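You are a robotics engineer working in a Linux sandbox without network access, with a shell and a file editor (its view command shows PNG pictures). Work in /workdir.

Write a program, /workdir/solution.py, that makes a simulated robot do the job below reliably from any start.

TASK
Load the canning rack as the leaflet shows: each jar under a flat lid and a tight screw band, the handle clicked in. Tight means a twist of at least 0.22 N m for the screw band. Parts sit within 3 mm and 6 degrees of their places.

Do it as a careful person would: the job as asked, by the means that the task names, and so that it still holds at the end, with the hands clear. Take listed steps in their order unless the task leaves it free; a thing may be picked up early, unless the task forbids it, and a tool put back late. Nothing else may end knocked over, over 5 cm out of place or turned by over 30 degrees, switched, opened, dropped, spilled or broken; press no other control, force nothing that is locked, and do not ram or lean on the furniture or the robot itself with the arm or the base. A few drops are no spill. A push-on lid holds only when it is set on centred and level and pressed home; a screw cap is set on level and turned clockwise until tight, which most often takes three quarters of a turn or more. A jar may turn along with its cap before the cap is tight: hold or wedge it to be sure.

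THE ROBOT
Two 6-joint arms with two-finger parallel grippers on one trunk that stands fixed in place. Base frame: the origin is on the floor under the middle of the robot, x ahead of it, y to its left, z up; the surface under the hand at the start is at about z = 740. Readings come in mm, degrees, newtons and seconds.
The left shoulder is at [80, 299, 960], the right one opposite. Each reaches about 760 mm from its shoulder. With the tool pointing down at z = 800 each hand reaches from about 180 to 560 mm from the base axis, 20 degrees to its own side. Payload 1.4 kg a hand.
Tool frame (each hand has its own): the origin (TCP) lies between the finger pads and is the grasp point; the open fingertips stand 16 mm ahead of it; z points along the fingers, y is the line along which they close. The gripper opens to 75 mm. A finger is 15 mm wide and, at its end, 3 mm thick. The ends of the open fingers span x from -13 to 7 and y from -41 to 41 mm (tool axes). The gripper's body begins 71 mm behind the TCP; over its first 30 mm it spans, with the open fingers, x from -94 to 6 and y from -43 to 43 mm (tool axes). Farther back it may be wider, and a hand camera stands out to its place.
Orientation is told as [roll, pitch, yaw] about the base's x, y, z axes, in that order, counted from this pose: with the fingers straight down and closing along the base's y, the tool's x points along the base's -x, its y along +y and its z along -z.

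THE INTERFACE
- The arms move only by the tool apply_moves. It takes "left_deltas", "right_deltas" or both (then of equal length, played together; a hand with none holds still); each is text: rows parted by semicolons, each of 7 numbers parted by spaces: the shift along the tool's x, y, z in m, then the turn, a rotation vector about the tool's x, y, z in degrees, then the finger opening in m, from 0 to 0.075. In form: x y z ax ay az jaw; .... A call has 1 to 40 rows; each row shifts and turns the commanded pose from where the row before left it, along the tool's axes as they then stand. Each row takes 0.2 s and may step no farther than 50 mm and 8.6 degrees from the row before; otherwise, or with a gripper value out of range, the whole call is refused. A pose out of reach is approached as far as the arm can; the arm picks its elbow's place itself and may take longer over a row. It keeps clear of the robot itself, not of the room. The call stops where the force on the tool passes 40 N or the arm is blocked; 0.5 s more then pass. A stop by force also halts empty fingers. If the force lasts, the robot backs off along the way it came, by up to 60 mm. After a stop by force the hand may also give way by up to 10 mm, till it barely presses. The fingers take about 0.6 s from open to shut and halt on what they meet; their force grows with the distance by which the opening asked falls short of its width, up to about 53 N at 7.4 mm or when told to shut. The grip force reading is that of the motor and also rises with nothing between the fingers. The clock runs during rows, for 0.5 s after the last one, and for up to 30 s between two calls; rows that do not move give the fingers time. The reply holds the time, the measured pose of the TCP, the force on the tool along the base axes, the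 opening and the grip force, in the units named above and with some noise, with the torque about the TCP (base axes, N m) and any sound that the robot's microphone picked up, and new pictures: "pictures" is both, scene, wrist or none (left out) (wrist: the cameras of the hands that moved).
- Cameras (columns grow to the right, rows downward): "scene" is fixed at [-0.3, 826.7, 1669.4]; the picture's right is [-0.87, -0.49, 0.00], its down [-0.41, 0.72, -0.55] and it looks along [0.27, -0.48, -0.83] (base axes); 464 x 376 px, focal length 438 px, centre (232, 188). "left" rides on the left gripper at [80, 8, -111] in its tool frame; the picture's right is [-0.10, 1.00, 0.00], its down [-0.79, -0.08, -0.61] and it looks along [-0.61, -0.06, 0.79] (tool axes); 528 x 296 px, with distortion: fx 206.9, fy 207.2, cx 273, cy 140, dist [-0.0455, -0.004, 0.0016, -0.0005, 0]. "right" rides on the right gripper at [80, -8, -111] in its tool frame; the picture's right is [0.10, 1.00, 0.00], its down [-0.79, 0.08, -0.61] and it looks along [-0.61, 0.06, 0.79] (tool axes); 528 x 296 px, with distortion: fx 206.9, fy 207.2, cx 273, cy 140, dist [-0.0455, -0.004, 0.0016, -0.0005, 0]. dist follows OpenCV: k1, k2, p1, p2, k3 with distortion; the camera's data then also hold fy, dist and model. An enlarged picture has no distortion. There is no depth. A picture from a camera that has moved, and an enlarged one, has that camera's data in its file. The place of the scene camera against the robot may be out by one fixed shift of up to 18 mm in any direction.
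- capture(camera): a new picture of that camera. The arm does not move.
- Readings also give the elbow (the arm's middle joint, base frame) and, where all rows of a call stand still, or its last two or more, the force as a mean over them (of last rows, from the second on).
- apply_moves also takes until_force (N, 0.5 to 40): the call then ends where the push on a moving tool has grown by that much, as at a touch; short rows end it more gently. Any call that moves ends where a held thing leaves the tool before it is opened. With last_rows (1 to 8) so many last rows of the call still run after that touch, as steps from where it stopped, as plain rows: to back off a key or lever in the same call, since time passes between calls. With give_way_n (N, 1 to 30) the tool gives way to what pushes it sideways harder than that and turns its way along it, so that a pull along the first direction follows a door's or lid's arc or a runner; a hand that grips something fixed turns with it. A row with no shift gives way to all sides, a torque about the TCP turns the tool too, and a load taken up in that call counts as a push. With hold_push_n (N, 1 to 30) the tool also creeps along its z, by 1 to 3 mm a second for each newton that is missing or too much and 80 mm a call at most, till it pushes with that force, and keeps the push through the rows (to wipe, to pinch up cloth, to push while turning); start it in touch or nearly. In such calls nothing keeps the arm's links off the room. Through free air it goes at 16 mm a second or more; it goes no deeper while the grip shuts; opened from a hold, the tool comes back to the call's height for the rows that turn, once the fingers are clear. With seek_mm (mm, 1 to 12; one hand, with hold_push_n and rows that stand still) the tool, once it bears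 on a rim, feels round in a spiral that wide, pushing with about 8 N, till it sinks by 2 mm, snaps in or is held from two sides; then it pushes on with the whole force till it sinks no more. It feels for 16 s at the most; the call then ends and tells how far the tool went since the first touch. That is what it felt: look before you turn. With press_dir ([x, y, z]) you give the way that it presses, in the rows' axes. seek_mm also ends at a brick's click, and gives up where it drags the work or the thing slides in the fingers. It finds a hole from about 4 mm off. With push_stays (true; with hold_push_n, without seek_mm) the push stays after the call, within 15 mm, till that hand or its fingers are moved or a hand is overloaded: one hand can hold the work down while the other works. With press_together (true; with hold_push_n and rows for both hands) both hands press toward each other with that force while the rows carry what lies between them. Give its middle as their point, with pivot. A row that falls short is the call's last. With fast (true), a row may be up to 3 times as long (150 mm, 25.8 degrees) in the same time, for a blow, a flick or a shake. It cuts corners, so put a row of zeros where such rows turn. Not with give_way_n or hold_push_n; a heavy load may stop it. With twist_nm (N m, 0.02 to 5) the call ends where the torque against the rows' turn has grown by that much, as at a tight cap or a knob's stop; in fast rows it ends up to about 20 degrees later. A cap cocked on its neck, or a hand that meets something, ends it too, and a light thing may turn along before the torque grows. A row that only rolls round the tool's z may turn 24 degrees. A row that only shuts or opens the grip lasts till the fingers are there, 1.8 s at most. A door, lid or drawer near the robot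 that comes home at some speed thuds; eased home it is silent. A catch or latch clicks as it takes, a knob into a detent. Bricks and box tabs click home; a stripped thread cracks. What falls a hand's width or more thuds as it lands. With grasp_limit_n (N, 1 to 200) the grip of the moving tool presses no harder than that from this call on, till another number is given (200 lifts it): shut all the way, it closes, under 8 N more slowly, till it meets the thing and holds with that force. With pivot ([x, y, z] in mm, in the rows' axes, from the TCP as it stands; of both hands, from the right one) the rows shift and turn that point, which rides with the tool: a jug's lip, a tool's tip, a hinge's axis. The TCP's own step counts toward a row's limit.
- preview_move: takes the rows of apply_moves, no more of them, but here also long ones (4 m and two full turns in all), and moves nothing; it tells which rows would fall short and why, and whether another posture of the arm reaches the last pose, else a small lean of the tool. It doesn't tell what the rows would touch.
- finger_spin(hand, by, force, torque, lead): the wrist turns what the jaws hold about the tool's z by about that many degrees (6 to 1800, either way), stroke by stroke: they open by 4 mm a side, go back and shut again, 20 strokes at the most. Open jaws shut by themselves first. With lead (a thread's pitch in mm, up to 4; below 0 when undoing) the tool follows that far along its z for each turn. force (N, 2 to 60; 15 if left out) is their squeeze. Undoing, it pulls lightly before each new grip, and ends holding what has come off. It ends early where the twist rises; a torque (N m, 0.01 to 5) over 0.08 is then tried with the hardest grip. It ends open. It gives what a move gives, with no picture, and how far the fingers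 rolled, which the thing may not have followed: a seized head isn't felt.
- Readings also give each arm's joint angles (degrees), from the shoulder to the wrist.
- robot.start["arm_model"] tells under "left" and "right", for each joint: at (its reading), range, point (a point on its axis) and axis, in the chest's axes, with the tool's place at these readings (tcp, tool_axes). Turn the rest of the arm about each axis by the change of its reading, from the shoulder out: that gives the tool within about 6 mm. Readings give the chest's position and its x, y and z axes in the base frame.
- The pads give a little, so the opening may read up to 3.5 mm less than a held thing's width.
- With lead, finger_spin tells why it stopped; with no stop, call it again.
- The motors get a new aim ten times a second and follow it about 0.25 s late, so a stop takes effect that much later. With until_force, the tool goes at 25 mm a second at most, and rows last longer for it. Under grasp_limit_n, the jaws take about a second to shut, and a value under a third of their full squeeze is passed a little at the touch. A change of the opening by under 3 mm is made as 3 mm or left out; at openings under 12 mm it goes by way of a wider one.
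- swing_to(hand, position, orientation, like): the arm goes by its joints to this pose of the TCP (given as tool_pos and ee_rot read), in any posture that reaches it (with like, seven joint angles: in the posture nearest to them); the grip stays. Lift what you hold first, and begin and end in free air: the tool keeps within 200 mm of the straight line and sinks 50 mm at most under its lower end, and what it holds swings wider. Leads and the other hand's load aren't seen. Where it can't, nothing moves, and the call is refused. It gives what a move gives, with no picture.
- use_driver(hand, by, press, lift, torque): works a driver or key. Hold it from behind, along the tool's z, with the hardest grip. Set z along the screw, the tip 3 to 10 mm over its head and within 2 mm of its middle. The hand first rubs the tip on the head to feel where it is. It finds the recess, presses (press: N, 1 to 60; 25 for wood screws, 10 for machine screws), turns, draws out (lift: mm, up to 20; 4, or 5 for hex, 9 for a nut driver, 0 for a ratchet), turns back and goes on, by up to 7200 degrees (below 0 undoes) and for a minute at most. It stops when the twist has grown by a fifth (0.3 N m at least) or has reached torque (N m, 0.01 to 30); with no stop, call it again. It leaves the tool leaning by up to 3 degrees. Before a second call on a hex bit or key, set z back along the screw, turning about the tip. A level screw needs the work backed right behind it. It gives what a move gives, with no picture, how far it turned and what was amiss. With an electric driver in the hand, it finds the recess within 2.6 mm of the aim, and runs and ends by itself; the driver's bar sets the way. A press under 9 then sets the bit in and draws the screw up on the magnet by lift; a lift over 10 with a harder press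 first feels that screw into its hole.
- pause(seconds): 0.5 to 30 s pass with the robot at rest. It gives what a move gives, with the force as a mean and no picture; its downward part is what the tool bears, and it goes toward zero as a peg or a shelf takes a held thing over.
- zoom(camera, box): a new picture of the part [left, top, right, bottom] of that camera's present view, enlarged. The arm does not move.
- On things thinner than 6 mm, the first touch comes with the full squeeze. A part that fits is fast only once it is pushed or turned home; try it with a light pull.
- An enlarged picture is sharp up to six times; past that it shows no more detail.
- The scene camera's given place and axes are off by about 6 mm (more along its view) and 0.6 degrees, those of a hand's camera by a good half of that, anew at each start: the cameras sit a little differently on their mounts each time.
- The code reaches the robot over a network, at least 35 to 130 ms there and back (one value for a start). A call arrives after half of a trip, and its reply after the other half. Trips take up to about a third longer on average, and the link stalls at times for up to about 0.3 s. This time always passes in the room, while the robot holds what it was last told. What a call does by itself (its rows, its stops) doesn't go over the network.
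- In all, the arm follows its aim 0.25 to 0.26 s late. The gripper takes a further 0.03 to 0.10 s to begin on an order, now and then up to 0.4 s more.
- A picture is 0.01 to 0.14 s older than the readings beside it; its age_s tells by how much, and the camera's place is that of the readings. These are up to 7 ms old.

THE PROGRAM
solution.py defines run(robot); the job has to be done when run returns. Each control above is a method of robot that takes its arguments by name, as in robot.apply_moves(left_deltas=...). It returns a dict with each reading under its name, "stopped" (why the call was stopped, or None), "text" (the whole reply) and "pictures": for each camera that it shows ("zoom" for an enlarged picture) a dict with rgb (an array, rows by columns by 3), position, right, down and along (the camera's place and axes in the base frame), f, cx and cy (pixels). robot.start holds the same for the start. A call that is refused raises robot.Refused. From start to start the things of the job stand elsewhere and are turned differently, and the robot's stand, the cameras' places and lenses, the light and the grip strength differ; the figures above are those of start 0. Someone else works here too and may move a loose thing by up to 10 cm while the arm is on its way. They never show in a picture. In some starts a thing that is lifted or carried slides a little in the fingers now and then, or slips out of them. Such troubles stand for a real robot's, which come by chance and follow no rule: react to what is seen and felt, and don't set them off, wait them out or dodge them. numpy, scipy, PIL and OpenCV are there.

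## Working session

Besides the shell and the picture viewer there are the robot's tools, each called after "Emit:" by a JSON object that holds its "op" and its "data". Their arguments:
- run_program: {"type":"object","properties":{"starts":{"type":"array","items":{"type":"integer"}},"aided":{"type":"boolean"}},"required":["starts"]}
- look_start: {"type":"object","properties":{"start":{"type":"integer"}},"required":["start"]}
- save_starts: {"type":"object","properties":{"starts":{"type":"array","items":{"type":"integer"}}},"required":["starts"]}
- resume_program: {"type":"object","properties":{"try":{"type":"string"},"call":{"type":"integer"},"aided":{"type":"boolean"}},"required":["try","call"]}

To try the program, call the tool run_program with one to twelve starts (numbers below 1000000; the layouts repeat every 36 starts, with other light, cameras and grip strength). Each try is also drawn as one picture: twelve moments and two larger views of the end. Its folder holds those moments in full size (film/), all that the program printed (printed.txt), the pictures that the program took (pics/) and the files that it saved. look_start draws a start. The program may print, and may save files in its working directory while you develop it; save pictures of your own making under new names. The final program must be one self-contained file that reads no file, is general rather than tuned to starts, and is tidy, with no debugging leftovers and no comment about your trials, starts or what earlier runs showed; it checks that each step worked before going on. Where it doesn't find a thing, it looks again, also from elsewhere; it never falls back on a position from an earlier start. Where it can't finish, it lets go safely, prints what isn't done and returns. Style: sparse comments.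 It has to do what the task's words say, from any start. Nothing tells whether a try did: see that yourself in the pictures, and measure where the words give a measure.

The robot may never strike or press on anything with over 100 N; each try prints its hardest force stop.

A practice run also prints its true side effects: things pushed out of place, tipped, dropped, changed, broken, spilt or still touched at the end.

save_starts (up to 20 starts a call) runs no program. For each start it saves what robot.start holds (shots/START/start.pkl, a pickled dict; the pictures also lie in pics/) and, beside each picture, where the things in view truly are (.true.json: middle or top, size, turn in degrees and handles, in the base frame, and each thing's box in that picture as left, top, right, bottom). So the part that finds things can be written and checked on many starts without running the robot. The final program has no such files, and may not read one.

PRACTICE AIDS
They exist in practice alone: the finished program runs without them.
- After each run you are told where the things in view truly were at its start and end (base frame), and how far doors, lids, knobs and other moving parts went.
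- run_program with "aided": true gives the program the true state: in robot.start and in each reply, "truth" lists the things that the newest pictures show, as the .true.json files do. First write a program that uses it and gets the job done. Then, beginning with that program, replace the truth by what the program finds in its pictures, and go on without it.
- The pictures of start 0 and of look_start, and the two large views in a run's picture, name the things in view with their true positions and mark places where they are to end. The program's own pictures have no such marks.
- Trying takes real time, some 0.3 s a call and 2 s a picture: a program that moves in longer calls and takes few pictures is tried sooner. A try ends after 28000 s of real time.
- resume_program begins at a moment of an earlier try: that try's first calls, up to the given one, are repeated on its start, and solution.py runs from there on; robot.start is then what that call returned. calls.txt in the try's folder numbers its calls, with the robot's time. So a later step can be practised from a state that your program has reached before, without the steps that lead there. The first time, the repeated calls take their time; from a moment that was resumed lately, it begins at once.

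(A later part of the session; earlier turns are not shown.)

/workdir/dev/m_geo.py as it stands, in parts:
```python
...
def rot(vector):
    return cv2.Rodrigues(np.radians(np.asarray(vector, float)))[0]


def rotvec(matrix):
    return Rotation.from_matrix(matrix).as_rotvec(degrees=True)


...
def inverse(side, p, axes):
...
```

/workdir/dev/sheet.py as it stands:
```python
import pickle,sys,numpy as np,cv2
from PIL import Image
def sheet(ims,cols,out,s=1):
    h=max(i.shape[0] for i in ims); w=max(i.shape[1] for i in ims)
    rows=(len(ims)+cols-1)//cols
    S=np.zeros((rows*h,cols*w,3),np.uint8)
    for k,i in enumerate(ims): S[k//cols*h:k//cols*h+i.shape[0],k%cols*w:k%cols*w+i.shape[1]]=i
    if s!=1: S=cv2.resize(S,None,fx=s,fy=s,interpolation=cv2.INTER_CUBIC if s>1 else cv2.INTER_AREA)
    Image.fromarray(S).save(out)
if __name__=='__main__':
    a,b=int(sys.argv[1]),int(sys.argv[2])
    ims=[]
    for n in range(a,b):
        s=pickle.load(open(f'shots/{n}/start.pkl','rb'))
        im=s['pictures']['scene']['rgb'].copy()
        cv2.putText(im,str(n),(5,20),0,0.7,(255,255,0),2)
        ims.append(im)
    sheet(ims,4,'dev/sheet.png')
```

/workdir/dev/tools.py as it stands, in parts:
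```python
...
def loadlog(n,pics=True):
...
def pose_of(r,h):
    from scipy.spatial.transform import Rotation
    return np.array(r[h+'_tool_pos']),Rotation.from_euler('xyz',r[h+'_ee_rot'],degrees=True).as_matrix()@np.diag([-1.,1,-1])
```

```bash
cd /workdir; cat runs/017_start6/notes.txt; cat dev/tools.py dev/pl.py
```

```text
0 0s == prepare
0 0s travel 1 278.16 19
1 2s travel 1 321.00 19
4 5s travel 1 141.50 19
6 9s cal 25 [477.4 185.5 21.2] 0.37
6 9s travel 1 140.48 19
8 12s cal 19 [478.2 185.7 22.0] 0.63
8 12s travel 1 90.42 19
10 15s cal 23 [477.1 185.0 21.9] 0.98
10 15s travel 1 91.90 19
12 20s cal 25 [477.2 184.7 21.7] 0.89
12 20s travel 1 91.50 19
14 24s cal 22 [477.2 185.0 21.7] 0.84
14 24s travel 1 97.24 19
16 28s scan ((jar [301.4 393.9 817.5] 0.91) (jar [331.6 498.5 825.0] 0.76) (jar [435.7 403.3 814.4] 0.90) (jar [299.8 611.6 818.0] 0.86) (jar [440.5 498.3 813.2] 0.84))
16 28s travel 1 148.54 19
18 31s scan ((jar [301.4 393.9 817.5] 0.91) (jar [331.6 498.5 825.0] 0.76) (jar [435.7 403.3 814.4] 0.90) (jar [299.8 611.6 818.0] 0.86) (jar [440.5 498.3 813.2] 0.84) (jar [474.9 629.2 817.1] 0.83) (handle [553.9 397.5 906.2] 1.02))
18 31s travel 1 72.11 19
20 34s scan ((jar [301.4 393.9 817.5] 0.91) (jar [331.6 498.5 825.0] 0.76) (jar [435.7 403.3 814.4] 0.90) (jar [299.8 611.6 818.0] 0.86) (jar [474.9 629.2 817.1] 0.83) (handle [553.9 397.5 906.2] 1.02) (jar [438.7 492.0 811.5] 0.87))
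20 34s travel 1 148.62 19
22 37s scan ((jar [301.4 393.9 817.5] 0.91) (jar [331.6 498.5 825.0] 0.76) (jar [435.7 403.3 814.4] 0.90) (jar [299.8 611.6 818.0] 0.86) (jar [474.9 629.2 817.1] 0.83) (handle [553.9 397.5 906.2] 1.02) (jar [438.7 492.0 811.5] 0.87))
22 37s travel 1 151.40 19
23 38s travel 1 198.13 19
27 42s travel 1 190.08 19
30 45s cal right 24 1.49
30 45s travel 1 145.48 19
33 48s cal right 20 1.61
33 48s travel 1 141.25 19
36 51s cal right 22 1.45
36 51s travel 1 141.41 19
39 56s cal right 28 1.41
39 56s travel 1 161.78 19
42 61s cal right 18 1.40
42 61s scan ((lid [321.0 -108.5 771.9] 0.93) (lid [322.3 -15.2 767.0] 0.89) (lid [408.9 -201.2 765.2] 0.71) (lid [401.4 -22.6 780.4] 0.86) (lid [402.2 -109.8 777.9] 0.73) (lid [321.9 -196.7 765.1] 0.42) (band [495.5 -199.4 753.8] 0.98) (band [561.3 -3.9 755.4] 0.61) (band [581.1 -106.6 756.2] 0.56) (band [452.3 -109.5 753.6] 0.58) (band [623.5 -236.5 759.2] 0.31))
42 61s scan ((lid [321.0 -108.5 771.9] 0.93) (lid [322.3 -15.2 767.0] 0.89) (lid [408.9 -201.2 765.2] 0.71) (lid [401.4 -22.6 780.4] 0.86) (lid [402.2 -109.8 777.9] 0.73) (lid [321.9 -196.7 765.1] 0.42) (band [495.5 -199.4 753.8] 0.98) (band [452.3 -109.5 753.6] 0.58) (band [575.3 -107.8 758.8] 0.80) (band [555.5 -6.0 758.1] 0.74) (band [678.4 -135.3 748.5] 0.68) (band [631.8 -232.3 751.4] 0.54))
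42 61s scan ((lid [321.0 -108.5 771.9] 0.93) (lid [322.3 -15.2 767.0] 0.89) (lid [408.9 -201.2 765.2] 0.71) (lid [402.2 -109.8 777.9] 0.73) (lid [321.9 -196.7 765.1] 0.42) (band [495.5 -199.4 753.8] 0.98) (band [452.3 -109.5 753.6] 0.58) (band [575.3 -107.8 758.8] 0.80) (band [631.8 -232.3 751.4] 0.54) (lid [404.4 -20.3 773.3] 0.93) (band [559.6 -8.3 754.9] 0.90) (band [682.0 -138.9 745.7] 0.75))
42 61s scan ((lid [321.0 -108.5 771.9] 0.93) (lid [322.3 -15.2 767.0] 0.89) (lid [408.9 -201.2 765.2] 0.71) (lid [402.2 -109.8 777.9] 0.73) (lid [321.9 -196.7 765.1] 0.42) (band [495.5 -199.4 753.8] 0.98) (band [452.3 -109.5 753.6] 0.58) (band [575.3 -107.8 758.8] 0.80) (band [631.8 -232.3 751.4] 0.54) (lid [404.4 -20.3 773.3] 0.93) (band [559.6 -8.3 754.9] 0.90) (band [682.0 -138.9 745.7] 0.75))
42 61s things ((jar [301.4 393.9 817.5] 0.91) (jar [331.6 498.5 825.0] 0.76) (jar [435.7 403.3 814.4] 0.90) (jar [299.8 611.6 818.0] 0.86) (jar [474.9 629.2 817.1] 0.83) (handle [553.9 397.5 906.2] 1.02) (jar [438.7 492.0 811.5] 0.87) (lid [321.0 -108.5 771.9] 0.93) (lid [322.3 -15.2 767.0] 0.89) (lid [408.9 -201.2 765.2] 0.71) (lid [402.2 -109.8 777.9] 0.73) (lid [321.9 -196.7 765.1] 0.42) (band [495.5 -199.4 753.8] 0.98) (band [452.3 -109.5 753.6] 0.58) (band [575.3 -107.8 758.8] 0.80) (band [631.8 -232.3 751.4] 0.54) (lid [404.4 -20.3 773.3] 0.93) (band [559.6 -8.3 754.9] 0.90) (band [682.0 -138.9 745.7] 0.75))
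42 61s == study <<run_path>.Job object at 0x7f40da4b9400> lid Thing(kind='lid', place=array([322.30033774, -15.1891238 , 766.98959123]), merit=np.float64(0.8865712881088257), heading=0.0, lean=0.0)
42 61s travel 1 162.78 19
43 67s travel 1 29.24 19
45 73s locate lid [320.0 -23.9 771.4] 0.98 2.17 True
45 73s STUDY lid 0 5 (318 -20 770 180 0)
45 73s travel 1 28.26 19
47 77s locate lid [321.0 -22.0 771.8] 0.95 2.90 True
47 77s STUDY lid 75 5 (318 -20 770 180 0)
47 77s travel 1 24.96 19
49 83s locate lid [317.4 -24.3 771.4] 0.98 0.79 True
49 83s STUDY lid -75 5 (318 -20 770 180 0)
49 83s travel 1 23.93 19
51 88s locate lid [319.2 -27.2 771.4] 0.94 1.90 True
51 88s STUDY lid 0 30 (318 -20 770 180 0)
61 102s locate lid [318.9 -24.3 770.8] 0.98 0.31 True
61 102s TOUCH lid [2.8 1.3 17.5] [319.6 -27.3 772.8] (0.92 -0.95 7.00)
63 104s == study <<run_path>.Job object at 0x7f40da4b9400> band Thing(kind='band', place=array([559.59009212,  -8.26196896, 754.94633345]), merit=np.float64(0.8959404268990392), heading=0.0, lean=0.0)
63 104s travel 1 23.65 19
65 107s locate band [551.2 -12.6 763.7] 1.00 0.18 True
65 107s STUDY band 0 30 (550 -11 757 14 0)
88 145s locate band [556.8 -16.3 758.6] 0.35 3.27 True
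88 145s TOUCH band None [481.6 31.4 750.5] (2.89 -1.18 4.67)
90 148s == study <<run_path>.Job object at 0x7f40da4b9400> jar Thing(kind='jar', place=array([301.41625428, 393.86641956, 817.52312271]), merit=np.float64(0.9108244114451938), heading=0.0, lean=0.0)
90 148s travel 1 14.07 11.61
92 152s locate jar [302.4 395.2 820.4] 0.81 0.00 True
92 152s STUDY jar 0 5 (300 394 787 84 0)
92 152s travel 1 26.64 19
94 156s locate jar [299.8 397.1 821.1] 0.98 0.00 True
94 156s STUDY jar 75 5 (300 394 787 84 0)
94 156s travel 1 27.12 19
96 162s locate jar [302.1 391.0 818.1] 0.75 0.00 True
96 162s STUDY jar -75 5 (300 394 787 84 0)
96 162s travel 1 30.43 19
98 167s locate jar [304.4 394.8 819.9] 0.73 0.00 True
98 167s STUDY jar 0 30 (300 394 787 84 0)
106 178s locate jar [302.2 395.6 819.2] 0.89 0.00 True
106 178s TOUCH jar [4.2 1.4 19.7] [306.5 395.8 823.5] (0.56 -0.49 14.30)
108 181s == load_jar 2
108 181s travel 1 27.18 19
110 183s locate jar [302.5 395.6 820.6] 0.80 0.00 True
110 183s pick jar [302.5 395.6 820.6] (0.00 21.19 10)
119 195s at [-0.1 -0.1 -2.2]
120 196s width 55.00
121 198s travel 1 28.90 19
123 201s hold [-4.3 -0.0 -16.1] [-4.6 -0.2 -17.4] 0.76 [-0.57 -0.01 -0.00]
124 201s track 14 [0.62 0.45 -0.09] 745.68
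134 214s over ring [0.78 -0.18 -0.50]
135 216s in ring [-0.3 -0.1 -17.2]
136 218s down [-1.0 -0.1 -2.0]
139 222s locate jar [411.5 238.1 816.7] 0.85 0.00 True
139 222s == load_jar 3
139 222s travel 1 15.08 13.55
141 224s locate jar [333.0 499.0 821.7] 0.94 0.00 True
141 224s pick jar [333.0 499.0 821.7] (0.00 36.17 10)
155 243s at [0.1 0.1 -2.5]
156 244s width 54.60
157 246s travel 3 29.93 19
159 250s hold [-4.4 -0.0 -16.5] [-4.9 -0.2 -18.0] 0.77 [-0.00 -0.06 0.00]
160 250s track 12 [0.42 -0.28 0.28] 745.78
169 262s over ring [-0.26 0.23 0.14]
170 264s in ring [0.1 -0.3 -15.1]
171 266s down [-0.9 -0.2 -2.0]
174 270s locate jar [399.4 152.3 816.6] 0.89 0.00 True
174 270s == load_lid 2
174 270s travel 2 12.77 11.76
176 273s locate lid [321.0 -23.1 771.3] 0.93 2.07 True
176 273s pick lid [321.0 -23.1 771.3] (0.00 -51.61 10)
185 285s at [0.60 -0.62 -0.97]
186 286s width 46.60
187 288s travel 2 32.27 19
189 291s hold [1.4 -0.0 11.0] [1.4 -0.1 11.0] 1.00 [-0.27 0.08 0.01]
189 291s target jar [410.5 237.2 815.1] [-0.8 -0.3 -4.7] 0.88 [0.00 0.00 0.00]
235 350s lid at 5.04 [0.8 0.2 4.8]
238 354s locate lid [413.8 237.1 820.9] 0.99 0.54 True
238 354s lid off [3.2 -0.1 5.8] 0.54
238 354s == load_lid 3
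238 354s travel 2 34.00 19
240 357s locate lid [406.1 -22.3 770.8] 1.00 2.16 True
240 357s pick lid [406.1 -22.3 770.8] (0.00 -42.93 10)
245 364s at [0.35 -0.39 -0.81]
246 365s width 47.00
247 367s travel 2 30.71 19
249 370s hold [0.9 -0.0 11.2] [1.5 -0.1 10.4] 0.99 [-0.46 0.96 0.02]
249 370s target jar [398.6 152.1 816.2] [-0.8 -1.3 -3.6] 0.83 [0.00 0.00 0.00]
267 393s lid at 5.64 [-0.02 -0.02 -0.73]
270 397s locate lid [398.7 152.5 821.0] 1.00 0.50 True
270 397s lid off [0.1 0.5 4.8] 0.50
270 397s end
import pickle,glob,json,numpy as np,cv2,sys
from PIL import Image
sys.path.insert(0,'/workdir/dev')
from sheet import sheet
np.set_printoptions(precision=2,suppress=True,linewidth=170)
def rundir(n): return glob.glob('/workdir/runs/'+('%03d_start%d'%n if isinstance(n,tuple) else '%03d_*'%int(n)))[0]
def loadpic(f):
    d=json.load(open(f[:-4]+'.json')); d={k:(np.array(v) if isinstance(v,list) else v) for k,v in d.items()}
    d['rgb']=np.array(Image.open(f).convert('RGB')); d['file']=f; return d
def loadlog(n,pics=True):
    d=rundir(n); f=open(d+'/log.pkl','rb'); L=[]
    while True:
        try: L.append(pickle.load(f))
        except EOFError: break
    if pics:
        files={c:sorted(glob.glob(d+f'/pics/*_{c}.png'),key=lambda s:int(s.split('/')[-1].split('_')[0])) for c in ['scene','left','right','zoom']}
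        for e in L:
            for c,p in e[3]['pictures'].items():
                if files[c]: p['file']=files[c].pop(0)
    return L
def rgb(p):
    if 'rgb' not in p: p['rgb']=np.array(Image.open(p['file']).convert('RGB'))
    return p
def show(ims,cols=2,s=1): sheet(ims,cols,'/workdir/dev/sheet.png',s)
def pose_of(r,h):
    from scipy.spatial.transform import Rotation
    return np.array(r[h+'_tool_pos']),Rotation.from_euler('xyz',r[h+'_ee_rot'],degrees=True).as_matrix()@np.diag([-1.,1,-1])
from tools import *
# pl.py run[:start] cols scale [from to] : wrist/zoom pictures of a log, labelled with call numbers
a=sys.argv[1].split(':'); L=loadlog((int(a[0]),int(a[1])) if len(a)>1 else int(a[0]))
sel=sys.argv[4:]
def want(n):
    if not sel: return True
    for s in sel:
        if '-' in s:
            x,y=s.split('-')
            if int(x)<=n<=int(y): return True
        elif int(s)==n: return True
ims=[]
for n,name,kw,r in L[1:]:
    for c,p in r['pictures'].items():
        if (c!='scene' or sel) and want(n):
            im=rgb(p)['rgb'].copy(); cv2.putText(im,str(n),(4,16),0,.55,(0,255,255),2); ims.append(im)
show(ims[:30],int(sys.argv[2]),float(sys.argv[3]))
```

```bash
cd /workdir; grep -v -E "travel|scan|things|== study" runs/017_start0/notes.txt | cut -c1-200; echo; grep -v -E "travel|scan|things|== study" runs/017_start10/notes.txt | cut -c1-200
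```

```text
0 0s == prepare
6 10s cal 27 [404.1 290.6 32.9] 0.36
8 13s cal 19 [404.1 290.5 33.0] 0.56
10 16s cal 23 [404.5 290.1 32.5] 0.68
12 21s cal 25 [404.6 290.3 32.4] 0.64
14 25s cal 21 [404.7 290.3 32.4] 0.63
27 42s cal right 21 0.81
30 46s cal right 21 1.37
33 49s cal right 25 1.77
36 52s cal right 25 1.62
39 56s cal right 13 1.60
42 62s cal right 18 1.52
45 74s locate lid [271.2 79.0 771.1] 0.98 0.28 True
45 74s STUDY lid 0 5 (268 80 770 180 0)
47 78s locate lid [270.6 80.5 771.4] 0.96 0.87 True
47 78s STUDY lid 75 5 (268 80 770 180 0)
49 84s locate lid [268.8 78.5 771.5] 0.93 0.64 True
49 84s STUDY lid -75 5 (268 80 770 180 0)
51 89s locate lid [269.7 77.8 771.4] 1.00 0.27 True
51 89s STUDY lid 0 30 (268 80 770 180 0)
57 98s locate lid [270.4 78.8 769.9] 0.98 0.51 True
57 98s TOUCH lid [-2.8 0.8 17.9] [267.8 80.3 772.3] (-0.38 0.13 9.50)
61 103s locate band [437.7 80.2 762.5] 0.99 0.42 True
61 103s STUDY band 0 5 (436 80 757 180 0)
63 108s locate band [437.8 81.7 762.4] 0.96 0.71 True
63 108s STUDY band 75 5 (436 80 757 180 0)
65 114s locate band [437.1 79.7 761.3] 0.89 0.39 True
65 114s STUDY band -75 5 (436 80 757 180 0)
67 119s locate band [436.2 79.0 762.2] 1.00 0.26 True
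67 119s STUDY band 0 30 (436 80 757 180 0)
74 130s locate band [438.3 80.5 761.6] 0.95 0.48 True
74 130s TOUCH band [-2.0 2.2 16.8] [435.5 79.6 762.9] (-0.38 0.13 5.60)
78 137s locate jar [297.9 497.5 820.3] 0.85 0.00 True
78 137s STUDY jar 0 5 (295 499 787 -10 0)
80 141s locate jar [293.9 499.2 821.6] 0.96 0.00 True
80 141s STUDY jar 75 5 (295 499 787 -10 0)
82 148s locate jar [297.5 495.4 820.3] 0.77 0.00 True
82 148s STUDY jar -75 5 (295 499 787 -10 0)
84 152s locate jar [298.6 498.2 821.5] 0.84 0.00 True
84 152s STUDY jar 0 30 (295 499 787 -10 0)
92 163s locate jar [296.8 499.1 820.3] 0.91 0.00 True
92 163s TOUCH jar [2.1 0.3 19.8] [298.5 500.2 824.6] (2.01 0.54 12.41)
94 166s == load_jar 2
96 168s locate jar [297.4 498.3 821.8] 0.94 0.00 False
96 168s EXC the jar is not where it was
96 168s == load_jar 3
98 170s locate jar [274.3 592.8 821.8] 0.91 0.00 True
98 170s pick jar [274.3 592.8 821.8] (0.00 53.83 10)
102 176s at [-0.54 0.67 0.58]
103 178s width 55.20
106 182s hold [-3.7 -0.0 -13.6] [-4.9 -0.9 -14.0] 0.76 [0.08 -0.31 0.00]
107 182s track 0 [0.00 0.00 0.00] 747.00
109 185s track 1 [3.0 -4.1 5.9] 747.00
110 185s track 12 [-84.3 -9.6 -4.2] 745.82
151 239s over ring [2.9 2.2 16.0]
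152 242s in ring [4.1 1.0 -10.2]
155 247s down [1.0 0.0 3.2]
158 250s locate jar [246.4 241.3 816.8] 0.81 0.00 False
158 250s EXC review
158 250s == load_lid 2
160 253s locate lid [270.6 79.0 771.7] 0.97 2.40 True
160 253s pick lid [270.6 79.0 771.7] (0.00 -46.65 10)
195 299s at [1.0 3.6 6.3]
196 300s width 0.00
198 302s EXC the fingers missed the lid
198 302s == load_lid 3
200 304s locate lid [284.1 80.1 771.8] 0.13 14.93 False
200 304s EXC the lid is not where it was
200 304s end

0 0s == prepare
6 9s cal 24 [452.4 183.3 6.9] 0.40
8 12s cal 18 [452.8 183.2 7.3] 0.61
10 16s cal 23 [451.8 182.1 6.5] 1.00
12 20s cal 26 [451.9 182.9 6.6] 0.91
14 24s cal 22 [452.0 183.3 6.8] 0.86
27 41s cal right 14 0.68
30 44s cal right 23 1.08
33 47s cal right 22 1.10
36 50s cal right 23 1.21
39 54s cal right 25 1.20
42 59s cal right 19 1.19
45 71s locate lid [267.1 -21.6 772.7] 0.82 3.13 True
45 71s STUDY lid 0 5 (268 -20 770 180 0)
47 75s locate lid [268.4 -19.5 772.3] 0.97 2.57 True
47 75s STUDY lid 75 5 (268 -20 770 180 0)
49 81s locate lid [264.9 -21.9 772.0] 0.98 0.51 True
49 81s STUDY lid -75 5 (268 -20 770 180 0)
51 85s locate lid [265.6 -22.8 772.2] 1.00 0.35 True
51 85s STUDY lid 0 30 (268 -20 770 180 0)
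58 95s locate lid [266.6 -21.9 770.8] 0.92 0.50 True
58 95s TOUCH lid [-2.2 1.4 17.8] [264.2 -20.8 773.1] (-0.32 0.53 6.58)
62 100s locate band [408.3 -15.1 763.2] 0.91 0.90 True
62 100s STUDY band 0 5 (410 -12 757 37 0)
64 104s locate band [410.0 -12.0 763.3] 0.99 1.01 True
64 104s STUDY band 75 5 (410 -12 757 37 0)
66 111s locate band [408.0 -13.9 764.2] 0.96 0.28 True
66 111s STUDY band -75 5 (410 -12 757 37 0)
68 115s locate band [407.5 -15.0 764.6] 1.00 0.53 True
68 115s STUDY band 0 30 (410 -12 757 37 0)
76 126s locate band [409.2 -14.3 763.1] 0.93 0.37 True
76 126s TOUCH band [-3.3 1.9 16.4] [405.4 -13.5 764.0] (-0.02 0.36 5.36)
80 133s locate jar [284.4 399.7 819.7] 0.84 0.00 True
80 133s STUDY jar 0 5 (282 399 787 -79 0)
82 137s locate jar [281.7 401.5 819.5] 0.95 0.00 True
82 137s STUDY jar 75 5 (282 399 787 -79 0)
84 143s locate jar [283.8 396.6 819.3] 0.77 0.00 False
84 143s STUDY jar -75 5 (282 399 787 -79 0)
86 148s locate jar [285.0 398.7 820.0] 0.82 0.00 True
86 148s STUDY jar 0 30 (282 399 787 -79 0)
92 156s locate jar [283.9 400.7 818.8] 0.96 0.00 True
92 156s TOUCH jar [-0.9 1.6 19.4] [283.7 398.9 822.7] (0.82 -0.35 13.83)
94 158s == load_jar 3
96 160s locate jar [284.0 400.1 820.3] 0.87 0.00 True
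96 160s pick jar [284.0 400.1 820.3] (0.00 23.69 10)
103 170s at [-0.5 0.2 -1.9]
104 171s width 54.60
107 175s hold [-4.7 -0.0 -15.8] [-5.4 -0.1 -16.3] 0.83 [-0.60 0.38 -0.00]
108 175s track 14 [0.72 -0.05 0.12] 745.86
117 187s over ring [-0.63 0.44 -0.13]
118 189s in ring [-1.2 0.1 -15.5]
119 190s down [-0.9 -0.2 -1.7]
122 194s locate jar [369.0 173.0 816.2] 0.88 0.00 True
122 194s == load_jar 2
124 197s locate jar [384.8 400.6 819.6] 0.88 0.00 True
124 197s pick jar [384.8 400.6 819.6] (0.00 16.43 10)
128 202s at [0.3 0.3 -2.9]
129 204s width 54.50
132 208s hold [-3.9 -0.0 -17.0] [-5.0 -0.4 -17.9] 0.78 [-0.25 1.19 -0.00]
133 208s track 8 [-0.59 0.81 -0.18] 744.79
143 220s over ring [-0.57 0.20 -1.39]
144 222s in ring [-0.6 -0.4 -16.2]
145 224s down [-0.3 -0.5 -2.2]
148 228s locate jar [401.3 251.4 816.4] 0.87 0.00 True
148 228s == load_lid 3
150 231s locate lid [267.7 -21.0 771.1] 0.96 0.75 True
150 231s pick lid [267.7 -21.0 771.1] (0.00 -57.51 10)
160 243s at [0.68 -0.14 -0.38]
161 245s width 46.30
164 249s hold [0.9 -0.0 11.5] [-0.2 -0.1 11.3] 0.98 [-0.22 0.15 0.00]
164 249s target jar [367.5 172.2 815.0] [-0.2 -1.9 -3.8] 0.95 [0.00 0.00 0.00]
183 274s lid at 5.00 [0.1 -0.1 4.7]
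186 277s locate lid [369.0 171.8 820.8] 0.96 1.87 True
186 277s lid off [1.5 -0.5 5.8] 1.87
186 277s == load_lid 2
188 280s locate lid [351.9 -21.1 771.5] 0.97 0.28 True
190 282s locate lid [351.4 -21.5 771.2] 0.93 0.24 False
190 282s EXC the lid is not where it was
190 282s end
```

```bash
cd /workdir; ls runs/017_start0 runs/017_start0/film; cat runs/017_start0/printed.txt | head -30
```

```text
runs/017_start0:
calls.txt
film
film.png
log.pkl
notes.txt
pics
printed.txt
solution.py
states.pkl

runs/017_start0/film:
00_0s.png
01_21s.png
02_42s.png
03_62s.png
04_84s.png
05_103s.png
06_137s.png
07_165s.png
08_195s.png
09_230s.png
10_271s.png
11_304s.png
load_jar (2,) Failed('the jar is not where it was')
load_jar (3,) Failed('review')
load_lid (2,) Failed('the fingers missed the lid')
load_lid (3,) Failed('the lid is not where it was')
```

View /workdir/runs/017_start0/film.png

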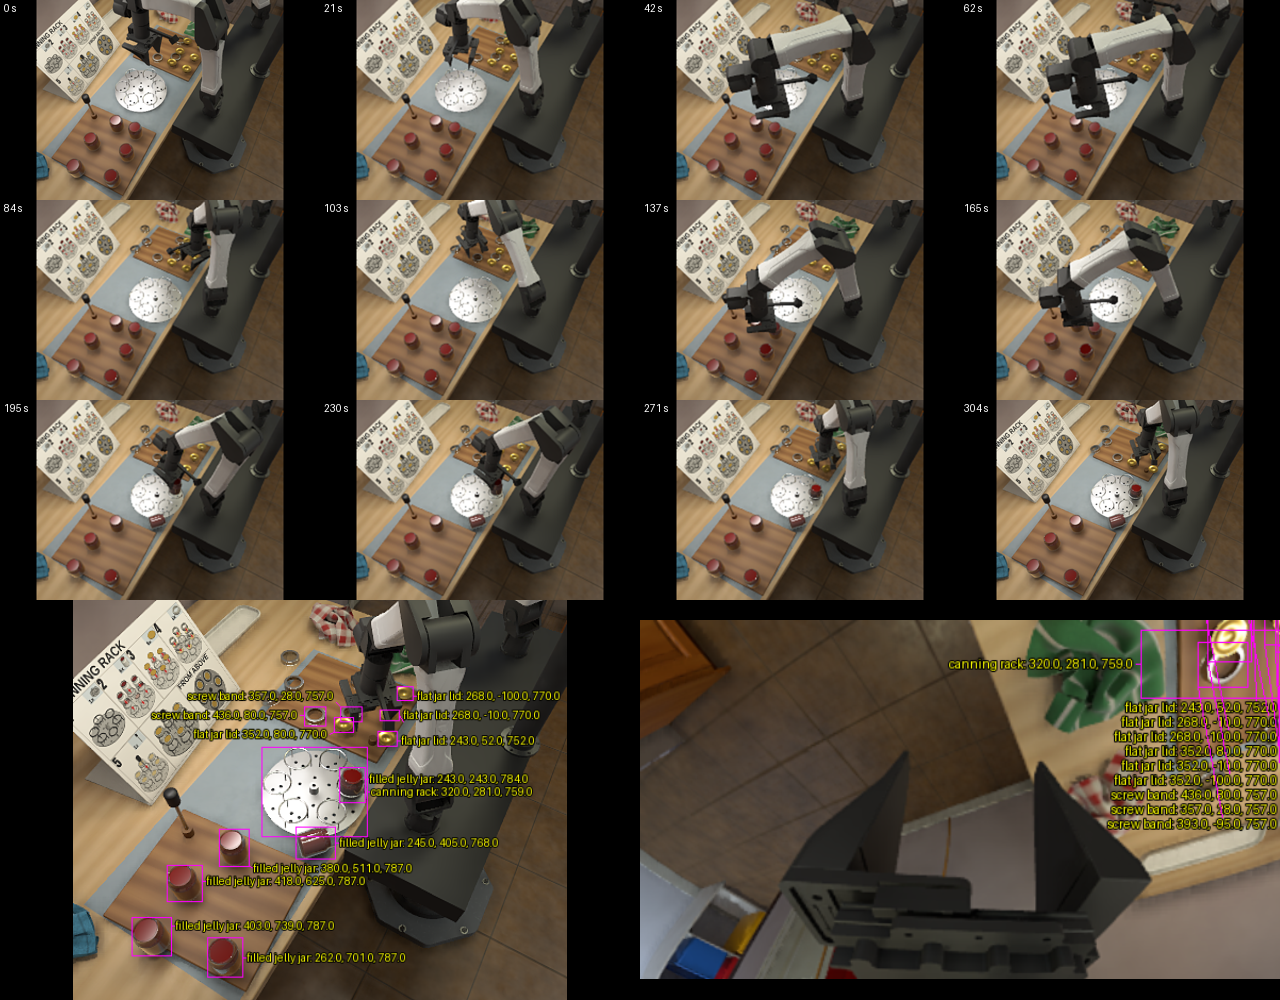

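```bash
cd /workdir/dev; python3 pl.py 17:0 4 0.7 96 98 106 107 109 110 158 160 200
```

```text
(no output)
```

View /workdir/dev/sheet.png

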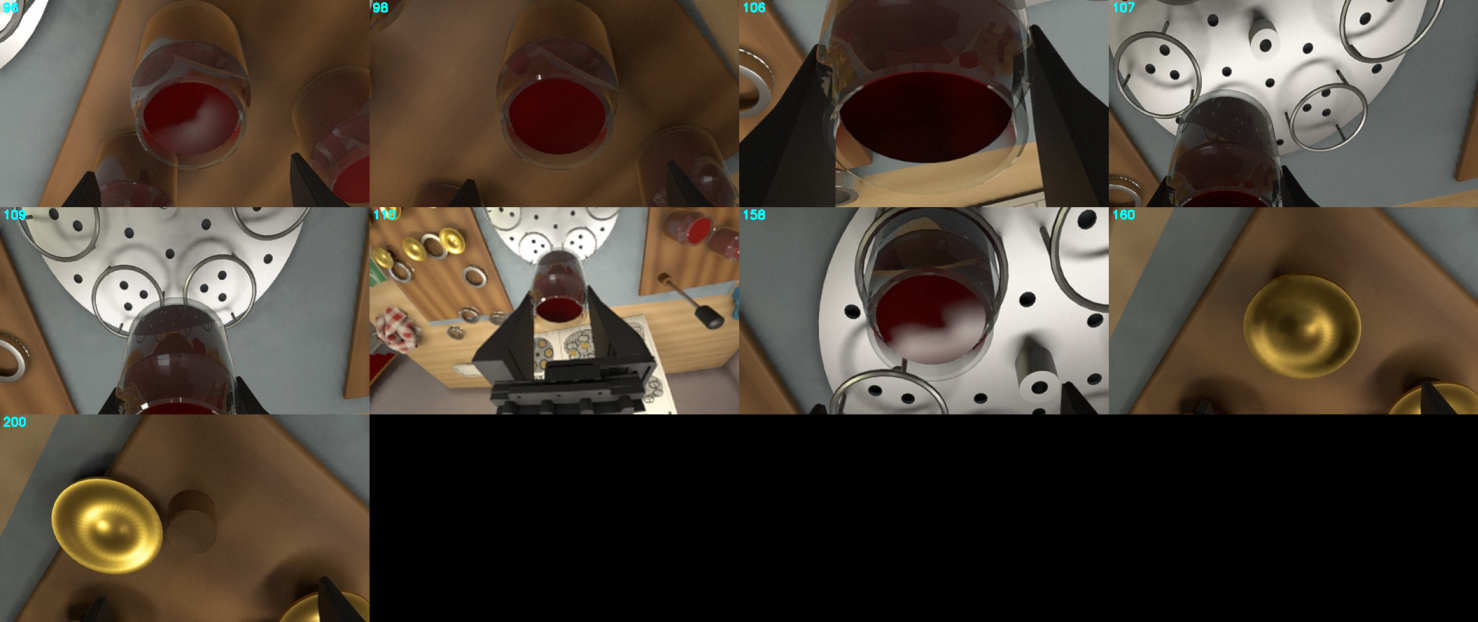

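```bash
cd /workdir/dev; cat > e1.py <<'EOF'
from tools import *
L=loadlog((17,0),False)
for n,name,kw,r in L:
    if name=='apply_moves' and (110<n<124 or 150<n<156 or 160<n<172):
        print(n,len(kw['left_deltas'].split(';')),r['clock'],r['left_tool_pos'],r['left_ee_rot'],r['left_joint angles'],r['left_force'])
print(L[113][3]['text'])
print(L[163][3]['text'])
L=loadlog((17,6),False)
for n,name,kw,r in L:
    if name=='apply_moves' and (65<n<72 or 189<n<200):
        print(n,len(kw['left_deltas'].split(';')),r['clock'],r['left_tool_pos'],r['left_ee_rot'],r['left_joint angles'],r['left_force'])
print(L[68][3]['text'])
EOF
python3 e1.py
```

```text
111 9 187.4 [233.0, 246.5, 873.9] [-1.0, -9.0, -12.0] [15.9, -14.5, 0.0, 141.0, 44.5, 89.6, 3.8] [1.2, 0.0, -3.1]
112 5 189.0 [246.6, 241.7, 853.2] [-1.0, -10.1, -12.1] [16.2, -9.6, 0.0, 142.5, 36.9, 89.7, 4.0] [0.4, -0.1, -1.8]
113 3 190.3 [238.2, 242.3, 853.5] [-2.1, -8.0, -11.7] [15.7, -9.5, 0.0, 142.4, 38.9, 88.5, 3.9] [-0.9, -0.2, -2.7]
114 3 191.5 [245.3, 243.4, 855.7] [-2.5, -8.9, -11.0] [14.5, -9.2, 0.0, 141.6, 38.6, 88.1, 3.5] [-1.2, 0.9, -2.6]
115 3 192.7 [250.4, 241.7, 857.3] [-3.1, -9.8, -10.6] [14.1, -9.0, 0.0, 141.1, 38.0, 87.5, 3.5] [-2.4, -0.2, -2.8]
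116 3 193.9 [245.9, 243.0, 860.1] [-3.9, -8.1, -10.1] [13.4, -8.9, 0.0, 140.3, 40.3, 86.6, 3.3] [-1.5, 0.7, -2.3]
117 4 195.3 [248.3, 242.7, 852.0] [-1.2, -10.9, -11.9] [15.7, -9.9, 0.0, 143.0, 35.9, 89.5, 3.8] [2.1, -0.1, -3.1]
118 3 196.6 [240.1, 241.9, 852.3] [-2.5, -8.9, -11.6] [15.3, -9.8, 0.0, 143.0, 37.9, 88.1, 3.7] [-0.9, 0.5, -3.0]
119 3 197.8 [242.8, 241.8, 854.2] [-2.7, -9.2, -11.3] [15.0, -9.8, 0.0, 142.5, 37.9, 87.9, 3.6] [-0.3, -0.8, -2.6]
120 3 199.1 [248.3, 241.8, 856.4] [-3.2, -10.0, -10.6] [14.2, -9.7, 0.0, 141.8, 37.7, 87.4, 3.6] [-1.8, -0.6, -2.3]
121 3 200.3 [244.0, 243.7, 858.5] [-3.6, -8.5, -10.0] [13.6, -9.6, 0.0, 141.2, 39.6, 87.0, 3.5] [-1.7, -0.2, -3.0]
122 4 201.7 [248.3, 241.0, 852.4] [-1.2, -10.9, -12.1] [16.2, -9.9, 0.0, 143.0, 35.9, 89.6, 4.0] [1.6, 0.3, -1.9]
123 3 202.9 [240.0, 241.6, 852.2] [-2.0, -8.9, -11.7] [15.9, -9.8, 0.0, 143.0, 37.8, 88.7, 4.1] [-1.6, -0.5, -3.0]
151 3 239.3 [249.4, 243.5, 854.2] [-3.7, -8.3, -10.0] [13.2, -7.5, 0.0, 140.7, 38.3, 86.7, 3.1] [-1.9, 0.4, -2.1]
152 10 242.0 [247.6, 239.7, 827.7] [-1.9, -10.4, -11.8] [16.0, -5.6, 0.0, 146.1, 29.1, 88.8, 4.1] [0.0, 0.5, -0.7]
153 8 244.2 [246.1, 238.9, 806.0] [-1.7, -10.6, -12.0] [16.5, -2.0, 0.0, 149.2, 22.0, 89.1, 4.4] [0.4, 0.0, -1.0]
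154 3 245.4 [244.9, 239.0, 807.5] [-2.2, -10.1, -11.6] [16.0, -2.0, 0.0, 148.8, 22.9, 88.5, 4.3] [-0.8, 1.1, -2.5]
155 3 246.6 [245.6, 239.5, 810.0] [-2.4, -9.6, -11.4] [15.7, -1.9, 0.0, 148.1, 24.1, 88.3, 4.3] [-0.7, 0.8, -2.5]
161 5 254.7 [268.1, 73.7, 797.1] [-1.3, -10.6, -47.5] [46.7, 21.3, 0.0, 123.3, 24.9, 88.6, -0.7] [-0.5, -0.6, 1.1]
162 3 255.9 [268.6, 71.4, 797.2] [-2.8, -11.1, -47.0] [46.2, 21.2, 0.0, 123.3, 24.5, 87.1, -0.9] [-1.4, 0.3, 0.2]
163 3 257.1 [266.7, 77.9, 799.0] [-3.5, -9.4, -46.2] [45.2, 21.2, 0.0, 122.9, 26.6, 86.3, -1.0] [-0.8, 0.7, -0.6]
164 3 258.3 [268.5, 74.6, 801.0] [-5.1, -9.9, -45.7] [44.6, 21.2, 0.0, 122.4, 26.6, 84.7, -1.1] [-0.6, 0.4, -0.4]
165 3 259.5 [272.6, 72.7, 803.2] [-6.2, -10.6, -45.1] [43.7, 21.2, 0.0, 121.9, 26.5, 83.6, -1.4] [-1.3, 0.1, 0.0]
166 4 261.0 [270.5, 76.9, 796.8] [-1.6, -10.8, -47.2] [45.9, 21.0, 0.0, 123.7, 24.5, 88.2, -1.3] [2.3, -1.6, 0.4]
167 3 262.2 [269.2, 75.1, 796.8] [-3.7, -10.9, -46.5] [45.1, 21.0, 0.0, 123.8, 24.4, 86.0, -1.4] [-0.4, -0.1, -0.5]
168 3 263.4 [270.7, 74.0, 797.5] [-5.2, -11.3, -45.9] [44.3, 21.0, 0.0, 123.6, 24.2, 84.5, -1.6] [-0.7, 0.2, -1.5]
169 3 264.6 [266.3, 80.0, 798.4] [-6.6, -9.5, -45.3] [43.3, 21.0, 0.0, 123.5, 26.2, 83.1, -1.9] [-0.8, 0.5, -0.6]
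170 3 265.8 [270.3, 77.7, 801.1] [-8.3, -10.3, -44.7] [42.2, 21.0, 0.0, 122.9, 26.2, 81.2, -2.5] [-0.7, 0.7, -0.3]
171 5 267.5 [270.8, 77.2, 796.7] [-1.6, -10.8, -47.1] [45.8, 21.0, 0.0, 123.8, 24.4, 88.2, -1.3] [1.8, -1.0, 0.3]
clock: 190.3
left_tool_pos: [238.2, 242.3, 853.5]
left_ee_rot: [-2.1, -8.0, -11.7]
left_force: [-0.9, -0.2, -2.7]
left_mean force: [-0.99, 0.22, -2.55]
left_torque: [0.01, -0.02, -0.01]
left_grip_width: 55.2
left_gripper_force: 52.4
left_joint angles: [15.7, -9.5, 0.0, 142.4, 38.9, 88.5, 3.9]
left_elbow: [37.0, 305.8, 1220.1]
right_tool_pos: [270.8, -422.0, 1008.2]
right_ee_rot: [1.7, 1.0, -29.7]
right_force: [-1.0, 1.1, -0.3]
right_mean force: [-0.29, 0.16, -0.34]
right_torque: [-0.05, 0.01, -0.02]
right_grip_width: 75.0
right_gripper_force: 0.1
right_joint angles: [-31.0, 4.5, 0.0, 93.6, 82.8, 88.4, -1.3]
right_elbow: [95.1, -321.0, 1223.1]
left joints allow a turn about the tool's z of: [130.0, -120.0]
chest position: [-0.0, -0.0, 960.1]
chest axes: [[1.0, 0.0, 0.0], [0.0, 1.0, 0.0], [0.0, 0.0, 1.0]]
clock: 257.1
left_tool_pos: [266.7, 77.9, 799.0]
left_ee_rot: [-3.5, -9.4, -46.2]
left_force: [-0.8, 0.7, -0.6]
left_mean force: [-1.29, 0.42, 0.06]
left_torque: [-0.03, -0.03, 0.06]
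left_grip_width: 75.0
left_gripper_force: 0.1
left_joint angles: [45.2, 21.2, 0.0, 122.9, 26.6, 86.3, -1.0]
left_elbow: [140.9, 217.9, 1206.0]
right_tool_pos: [270.8, -422.2, 1008.1]
right_ee_rot: [1.8, 1.1, -29.6]
right_force: [-0.6, -0.2, 0.1]
right_mean force: [-0.06, -0.18, 0.05]
right_torque: [0.01, 0.01, -0.03]
right_grip_width: 75.0
right_gripper_force: 0.0
right_joint angles: [-31.0, 4.6, 0.0, 93.6, 82.9, 88.3, -1.4]
right_elbow: [96.1, -321.0, 1223.1]
left joints allow a turn about the tool's z of: [70.0, -120.0]
chest position: [-0.0, -0.0, 960.1]
chest axes: [[1.0, 0.0, 0.0], [0.0, 1.0, 0.0], [0.0, 0.0, 1.0]]
66 1 109.0 [557.4, -3.7, 808.9] [-0.7, -31.1, -32.7] [31.1, 60.6, 0.0, 55.2, 33.2, 88.5, -1.4] [-3.2, 2.8, -0.5]
67 8 111.2 [473.9, 35.7, 779.2] [-1.8, -0.8, -33.9] [32.1, 80.2, 0.0, 20.1, 78.9, 88.2, -1.8] [-0.4, 0.6, 0.5]
68 3 112.6 [485.0, 25.2, 786.5] [-2.8, -4.5, -33.8] [32.1, 81.6, 0.0, 15.1, 78.9, 87.1, -1.8] [-0.3, 0.1, 0.1]
69 3 113.9 [496.8, 18.3, 786.1] [-2.6, -7.7, -33.8] [32.0, 82.6, 0.0, 13.0, 76.8, 87.1, -1.7] [0.0, 0.3, 0.1]
70 3 115.1 [507.7, 11.6, 785.8] [-2.7, -10.7, -33.7] [32.0, 83.0, 0.0, 12.1, 74.3, 87.0, -1.7] [0.1, 0.6, 0.6]
71 3 116.3 [516.1, 5.9, 785.9] [-2.6, -13.2, -33.7] [32.0, 83.9, 0.0, 10.3, 72.7, 87.0, -1.6] [0.0, 0.8, 0.1]
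190 6 293.1 [405.9, 237.9, 836.9] [-1.1, -9.1, -11.5] [9.8, 25.5, 0.0, 106.0, 39.5, 88.6, -1.7] [1.6, 0.2, 0.5]
191 3 294.3 [407.1, 237.1, 836.6] [-1.3, -9.4, -11.5] [9.8, 25.5, 0.0, 106.0, 39.2, 88.4, -1.7] [0.0, -0.1, 2.6]
192 3 295.5 [409.1, 236.7, 836.5] [-1.3, -9.8, -11.5] [9.8, 25.6, 0.0, 106.0, 38.7, 88.4, -1.7] [-0.9, 0.2, 2.0]
193 3 296.8 [409.5, 236.8, 836.4] [-1.3, -9.9, -11.5] [9.8, 25.6, 0.0, 106.0, 38.6, 88.4, -1.7] [-0.6, -0.1, 2.1]
194 3 298.0 [409.5, 236.5, 836.4] [-1.3, -9.9, -11.5] [9.8, 25.6, 0.0, 105.9, 38.6, 88.4, -1.7] [-1.8, 0.8, 0.9]
195 4 299.4 [409.7, 236.7, 838.3] [-1.1, -9.9, -11.5] [9.8, 25.5, 0.0, 105.6, 39.1, 88.6, -1.7] [-0.6, 1.1, -0.6]
196 4 300.9 [410.8, 236.2, 836.4] [-1.1, -10.2, -11.6] [9.9, 25.6, 0.0, 105.9, 38.3, 88.6, -1.7] [0.0, 1.2, 4.4]
197 3 302.1 [410.8, 236.2, 836.6] [-1.1, -10.2, -11.6] [9.9, 25.6, 0.0, 105.9, 38.4, 88.6, -1.7] [0.3, 0.5, 3.2]
198 3 303.3 [410.9, 236.5, 836.8] [-1.2, -10.2, -11.5] [9.8, 25.6, 0.0, 105.9, 38.4, 88.5, -1.7] [1.2, -0.3, 2.6]
199 3 304.6 [410.9, 236.4, 836.8] [-1.3, -10.3, -11.5] [9.8, 25.6, 0.0, 105.9, 38.4, 88.4, -1.7] [0.6, 0.0, 2.5]
clock: 112.6
left_tool_pos: [485.0, 25.2, 786.5]
left_ee_rot: [-2.8, -4.5, -33.8]
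left_force: [-0.3, 0.1, 0.1]
left_mean force: [-0.56, 0.45, 0.59]
left_torque: [-0.01, 0.0, 0.0]
left_grip_width: 43.0
left_gripper_force: 0.1
left_joint angles: [32.1, 81.6, 0.0, 15.1, 78.9, 87.1, -1.8]
left_elbow: [298.1, 151.0, 997.8]
right_tool_pos: [278.0, -419.7, 1010.4]
right_ee_rot: [-0.6, 4.8, -26.5]
right_force: [0.0, 0.9, -0.2]
right_mean force: [-0.65, 0.52, -0.79]
right_torque: [-0.02, 0.01, -0.01]
right_grip_width: 75.0
right_gripper_force: 0.1
right_joint angles: [-28.0, 9.1, 0.0, 88.9, 86.8, 90.7, -1.5]
right_elbow: [114.0, -329.0, 1221.1]
left joints allow a turn about the tool's z of: [120.0, -120.0]
chest position: [-0.0, -0.1, 960.0]
chest axes: [[1.0, 0.0, 0.0], [0.0, 1.0, 0.0], [0.0, 0.0, 1.0]]
```

```bash
cd /workdir/dev; cat > e2.py <<'EOF'
from tools import *
exec(open('m_geo.py').read())
FR=np.array([0.3, 1.05, 1.0, 0.7, 0.5, 0.5])
for s in (0,6,10):
    L=loadlog((17,s),False)
    p,a=pose_of(L[0][3],'left'); q0=inverse(1,p,a); sense=np.zeros(6)
    print('start',s,L[0][3]['left_tool_pos'],L[0][3]['left_ee_rot'])
    for n,name,kw,r in L[1:]:
        if name=='apply_moves' and 'left_deltas' in kw:
            for row in kw['left_deltas'].split(';'):
                v=np.array(row.split(),float); p=p+a@v[:3]*1000; a=a@rot(v[3:6])
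            P,A=pose_of(r,'left'); q=inverse(1,P,A); qc=inverse(1,p,a)
            extra=[l for l in r['text'].splitlines() if not l.startswith(('left_','right_','clock','chest','left joints','right joints'))]
            if (s==0 and (n<16 or 92<n<114 or 157<n<164)) or extra or (s and n%15==0): print(n,len(kw['left_deltas'].split(';')),qc-q,(p-P).round(1),rotvec(a@A.T),extra)
EOF
python3 e2.py
```

```text
start 0 [335.2, 281.6, 1004.1] [-0.4, -0.3, -0.2]
2 8 [ 0.22  0.82 -0.46  0.06  0.4  -0.48] [ 2.1  0.1 -2.3] [ 0.46  0.36 -0.7 ] []
5 18 [-0.53  1.52 -0.24 -0.06 -0.38  0.35] [ 1.2  2.  -7.4] [-0.45  1.21  0.87] []
7 13 [ 0.22 -0.67  0.3  -0.53  0.48 -0.66] [0.8 0.5 2.3] [ 0.53 -0.86 -0.74] []
9 12 [-0.26 -0.95  0.73 -0.55 -0.47 -0.4 ] [-0.8  0.3  1.5] [-0.28 -0.75 -0.32] []
11 17 [ 0.26  1.09 -1.23  0.84  0.59 -0.48] [ 2.5  0.1 -0.3] [ 0.68  0.62 -0.73] []
13 16 [-0.17  0.81 -0.68 -0.86 -0.37  0.71] [ 6.1 -0.8 -2.9] [-0.42 -0.7   0.86] []
15 11 [ 0.34 -1.5  -1.21  1.22  0.15 -0.03] [-0.6 -1.7 12.5] [ 0.8  -1.26 -0.36] []
93 4 [-0.13 -1.08 -1.37  1.73  0.21  0.22] [ 0.3  1.8 11.6] [ 0.63 -0.41  0.36] []
94 1 [-0.15 -0.99 -1.3   0.97  0.18  0.21] [ 2.3  3.6 10.4] [ 1.01 -0.87  0.36] []
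95 6 [ 0.43 -1.27  1.24 -1.04  0.16  0.34] [ 0.6 -2.4  1.5] [ 0.77 -0.75 -0.07] []
97 7 [ 0.43  0.45 -0.06  0.55  0.45  0.54] [ 0.  -3.4 -2.6] [-0.6   0.81  0.19] []
99 5 [ 0.51  0.66  1.53 -1.14  0.31  0.6 ] [ -1.1  -6.6 -10. ] [-0.76  0.76  0.13] []
100 3 [ 0.3   0.26  0.44  0.39 -0.47  0.23] [ 0.  -6.  -3.3] [-1.19  0.21 -0.16] []
101 7 [ 0.53  0.76  1.54 -1.32  0.44  0.45] [ -1.9  -6.9 -10.3] [-0.6   0.85 -0.  ] []
102 3 [ 0.27  0.26  0.49 -0.39 -0.52  0.25] [ 1.6 -3.8 -3.4] [-0.61 -0.26 -0.13] []
103 1 [ 0.21  0.26  0.46 -0.36 -0.63  0.18] [ 1.5 -3.7 -3.3] [-0.67 -0.33 -0.15] []
104 4 [ 0.19 -2.11 -0.89  0.89 -0.28 -0.03] [ 4.9  3.5 16.7] [ 1.59 -1.42 -0.28] []
105 14 [ 0.09  1.17 -2.01  0.5  -0.03  0.54] [ 7.5 -2.5  3.3] [-0.2  -0.29  0.43] []
108 9 [-0.01  1.04 -1.91  1.22 -0.04  0.63] [ 3.1 -0.7  2.2] [-0.04  0.36  0.64] []
111 9 [ 2.1  -2.18  2.84 -4.08  0.77  1.59] [ 1.9 -6.5 -5.3] [-0.56 -3.4  -0.39] ["left hand out of reach, approached as far as the arm can: row 5 (row 5: the arm would meet the robot's body; short by 7.0 mm and 1.0 degrees)"]
112 5 [ 1.78 -0.09  2.71 -2.99  0.62  1.1 ] [ -5.9  -3.4 -10. ] [ 0.28 -0.48 -0.58] []
113 3 [ 1.09 -0.33  0.6  -0.98 -0.44  0.47] [-0.7 -5.2 -1.3] [-0.68 -0.52 -0.69] []
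159 10 [ 1.28  0.61  0.71 -2.41  0.59 -0.15] [-1.1 -6.5 -5.6] [-0.39 -1.19 -1.3 ] []
161 5 [ 1.27  0.73  2.2  -2.68  0.55 -0.13] [ -8.3   1.5 -10.8] [ 0.57 -0.24 -1.3 ] []
162 3 [ 0.96  0.22  0.64 -2.3  -0.5   0.04] [-1.8 -7.8 -3. ] [-1.38 -0.63 -1.02] []
163 3 [ 1.24  0.1   0.64 -1.15 -0.38  0.17] [-5.7 -5.3 -2.6] [-0.57  0.01 -1.14] []
start 6 [304.4, 139.3, 1019.3] [0.2, -0.5, -0.5]
15 14 [-0.2  -1.18 -0.61  0.14  0.14 -0.74] [0.1 2.3 7.9] [ 0.86 -1.44 -0.54] []
60 13 [ 0.17  1.99  1.54 -2.04  0.61  0.35] [ -4.1   5.6 -20.3] [1.55 0.46 0.17] []
75 3 [ 0.08 -0.92  2.18 -2.13 -0.28 -0.1 ] [ 2.4 -3.2 -1.3] [-0.69 -0.6  -0.23] []
90 1 [ 0.18 -1.77  0.07  0.78  0.14 -0.28] [ 0.3 -1.2 14.6] [-0.37 -0.86 -0.46] []
105 12 [-0.25  2.87  1.81 -2.37 -0.3   0.53] [ -8.   -3.4 -19. ] [-1.14  2.04  0.78] []
120 1 [-0.1  -0.3  -1.44  1.58 -0.16 -0.25] [4.  1.8 6. ] [-0.05 -0.2  -0.17] []
135 6 [0.25 0.21 0.15 0.13 0.42 0.14] [-2.1 -0.1 -1.8] [ 0.47  0.41 -0.04] []
150 3 [ 0.08 -0.08  0.1   1.13  0.43  0.06] [-4.7 -2.6  0.2] [-0.37  1.17  0.04] []
165 3 [ 0.13 -0.67 -0.38  1.23 -0.35  0.06] [-2.1 -1.1  5.6] [-0.25  0.3  -0.12] []
180 3 [-0.2   0.34  0.04  0.01  0.27 -0.2 ] [ 1.   2.5 -2.5] [0.49 0.01 0.05] []
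195 4 [ 0.39 -1.29 -1.26  1.06  0.56  0.13] [ 5.6 -1.9 12.6] [ 0.26 -1.55 -0.16] []
210 3 [-0.06  0.01  0.02  1.14 -0.22  0.03] [-5.   0.6 -0.1] [-0.02  1.2   0.05] []
225 3 [0.02 0.02 0.01 1.32 0.01 0.  ] [-5.7  0.9 -0.1] [ 0.25  1.33 -0.01] []
255 4 [ 0.25 -1.25 -1.3   0.98  0.49  0.3 ] [ 5.5 -2.9 12.9] [-0.25 -1.6   0.14] []
start 10 [269.3, 457.3, 957.7] [-0.2, 1.0, 0.5]
15 13 [ 0.38 -1.25 -0.6   0.32  0.11 -0.24] [ 0.8 -1.2  8.4] [ 0.77 -1.32 -0.62] []
60 1 [-0.24 -1.52 -0.98  0.36  0.19 -0.23] [ 5.7 -4.7 13.4] [-1.71 -1.29  0.02] []
75 12 [-0.24  1.85  1.05 -1.85  0.07  0.56] [ -1.5   3.7 -19.5] [0.75 0.73 0.81] []
90 3 [ 0.23  0.11 -0.14  0.81 -0.61  0.11] [-1.3 -3.7  0.6] [-0.88  0.46 -0.12] []
105 4 [ 0.11 -1.06 -1.6   1.23 -0.4   0.14] [ 7.5  1.6 10.2] [ 0.23 -1.46 -0.06] []
120 1 [ 0.13  1.23 -0.33  0.03 -0.14 -0.28] [-1.5 -0.4 -5.5] [ 0.29  0.89 -0.43] []
135 3 [-0.05 -0.19 -0.25 -0.58  0.78  0.01] [4.8 1.9 2.2] [ 0.61 -1.11  0.22] []
165 6 [ 0.23  0.76 -0.2  -0.28  0.66  0.22] [ 1.   0.  -3.3] [0.67 0.01 0.1 ] []
180 4 [ 0.07  1.91  0.71 -1.35 -0.21 -0.28] [ -3.2   0.5 -13. ] [ 0.36  1.23 -0.39] []
```

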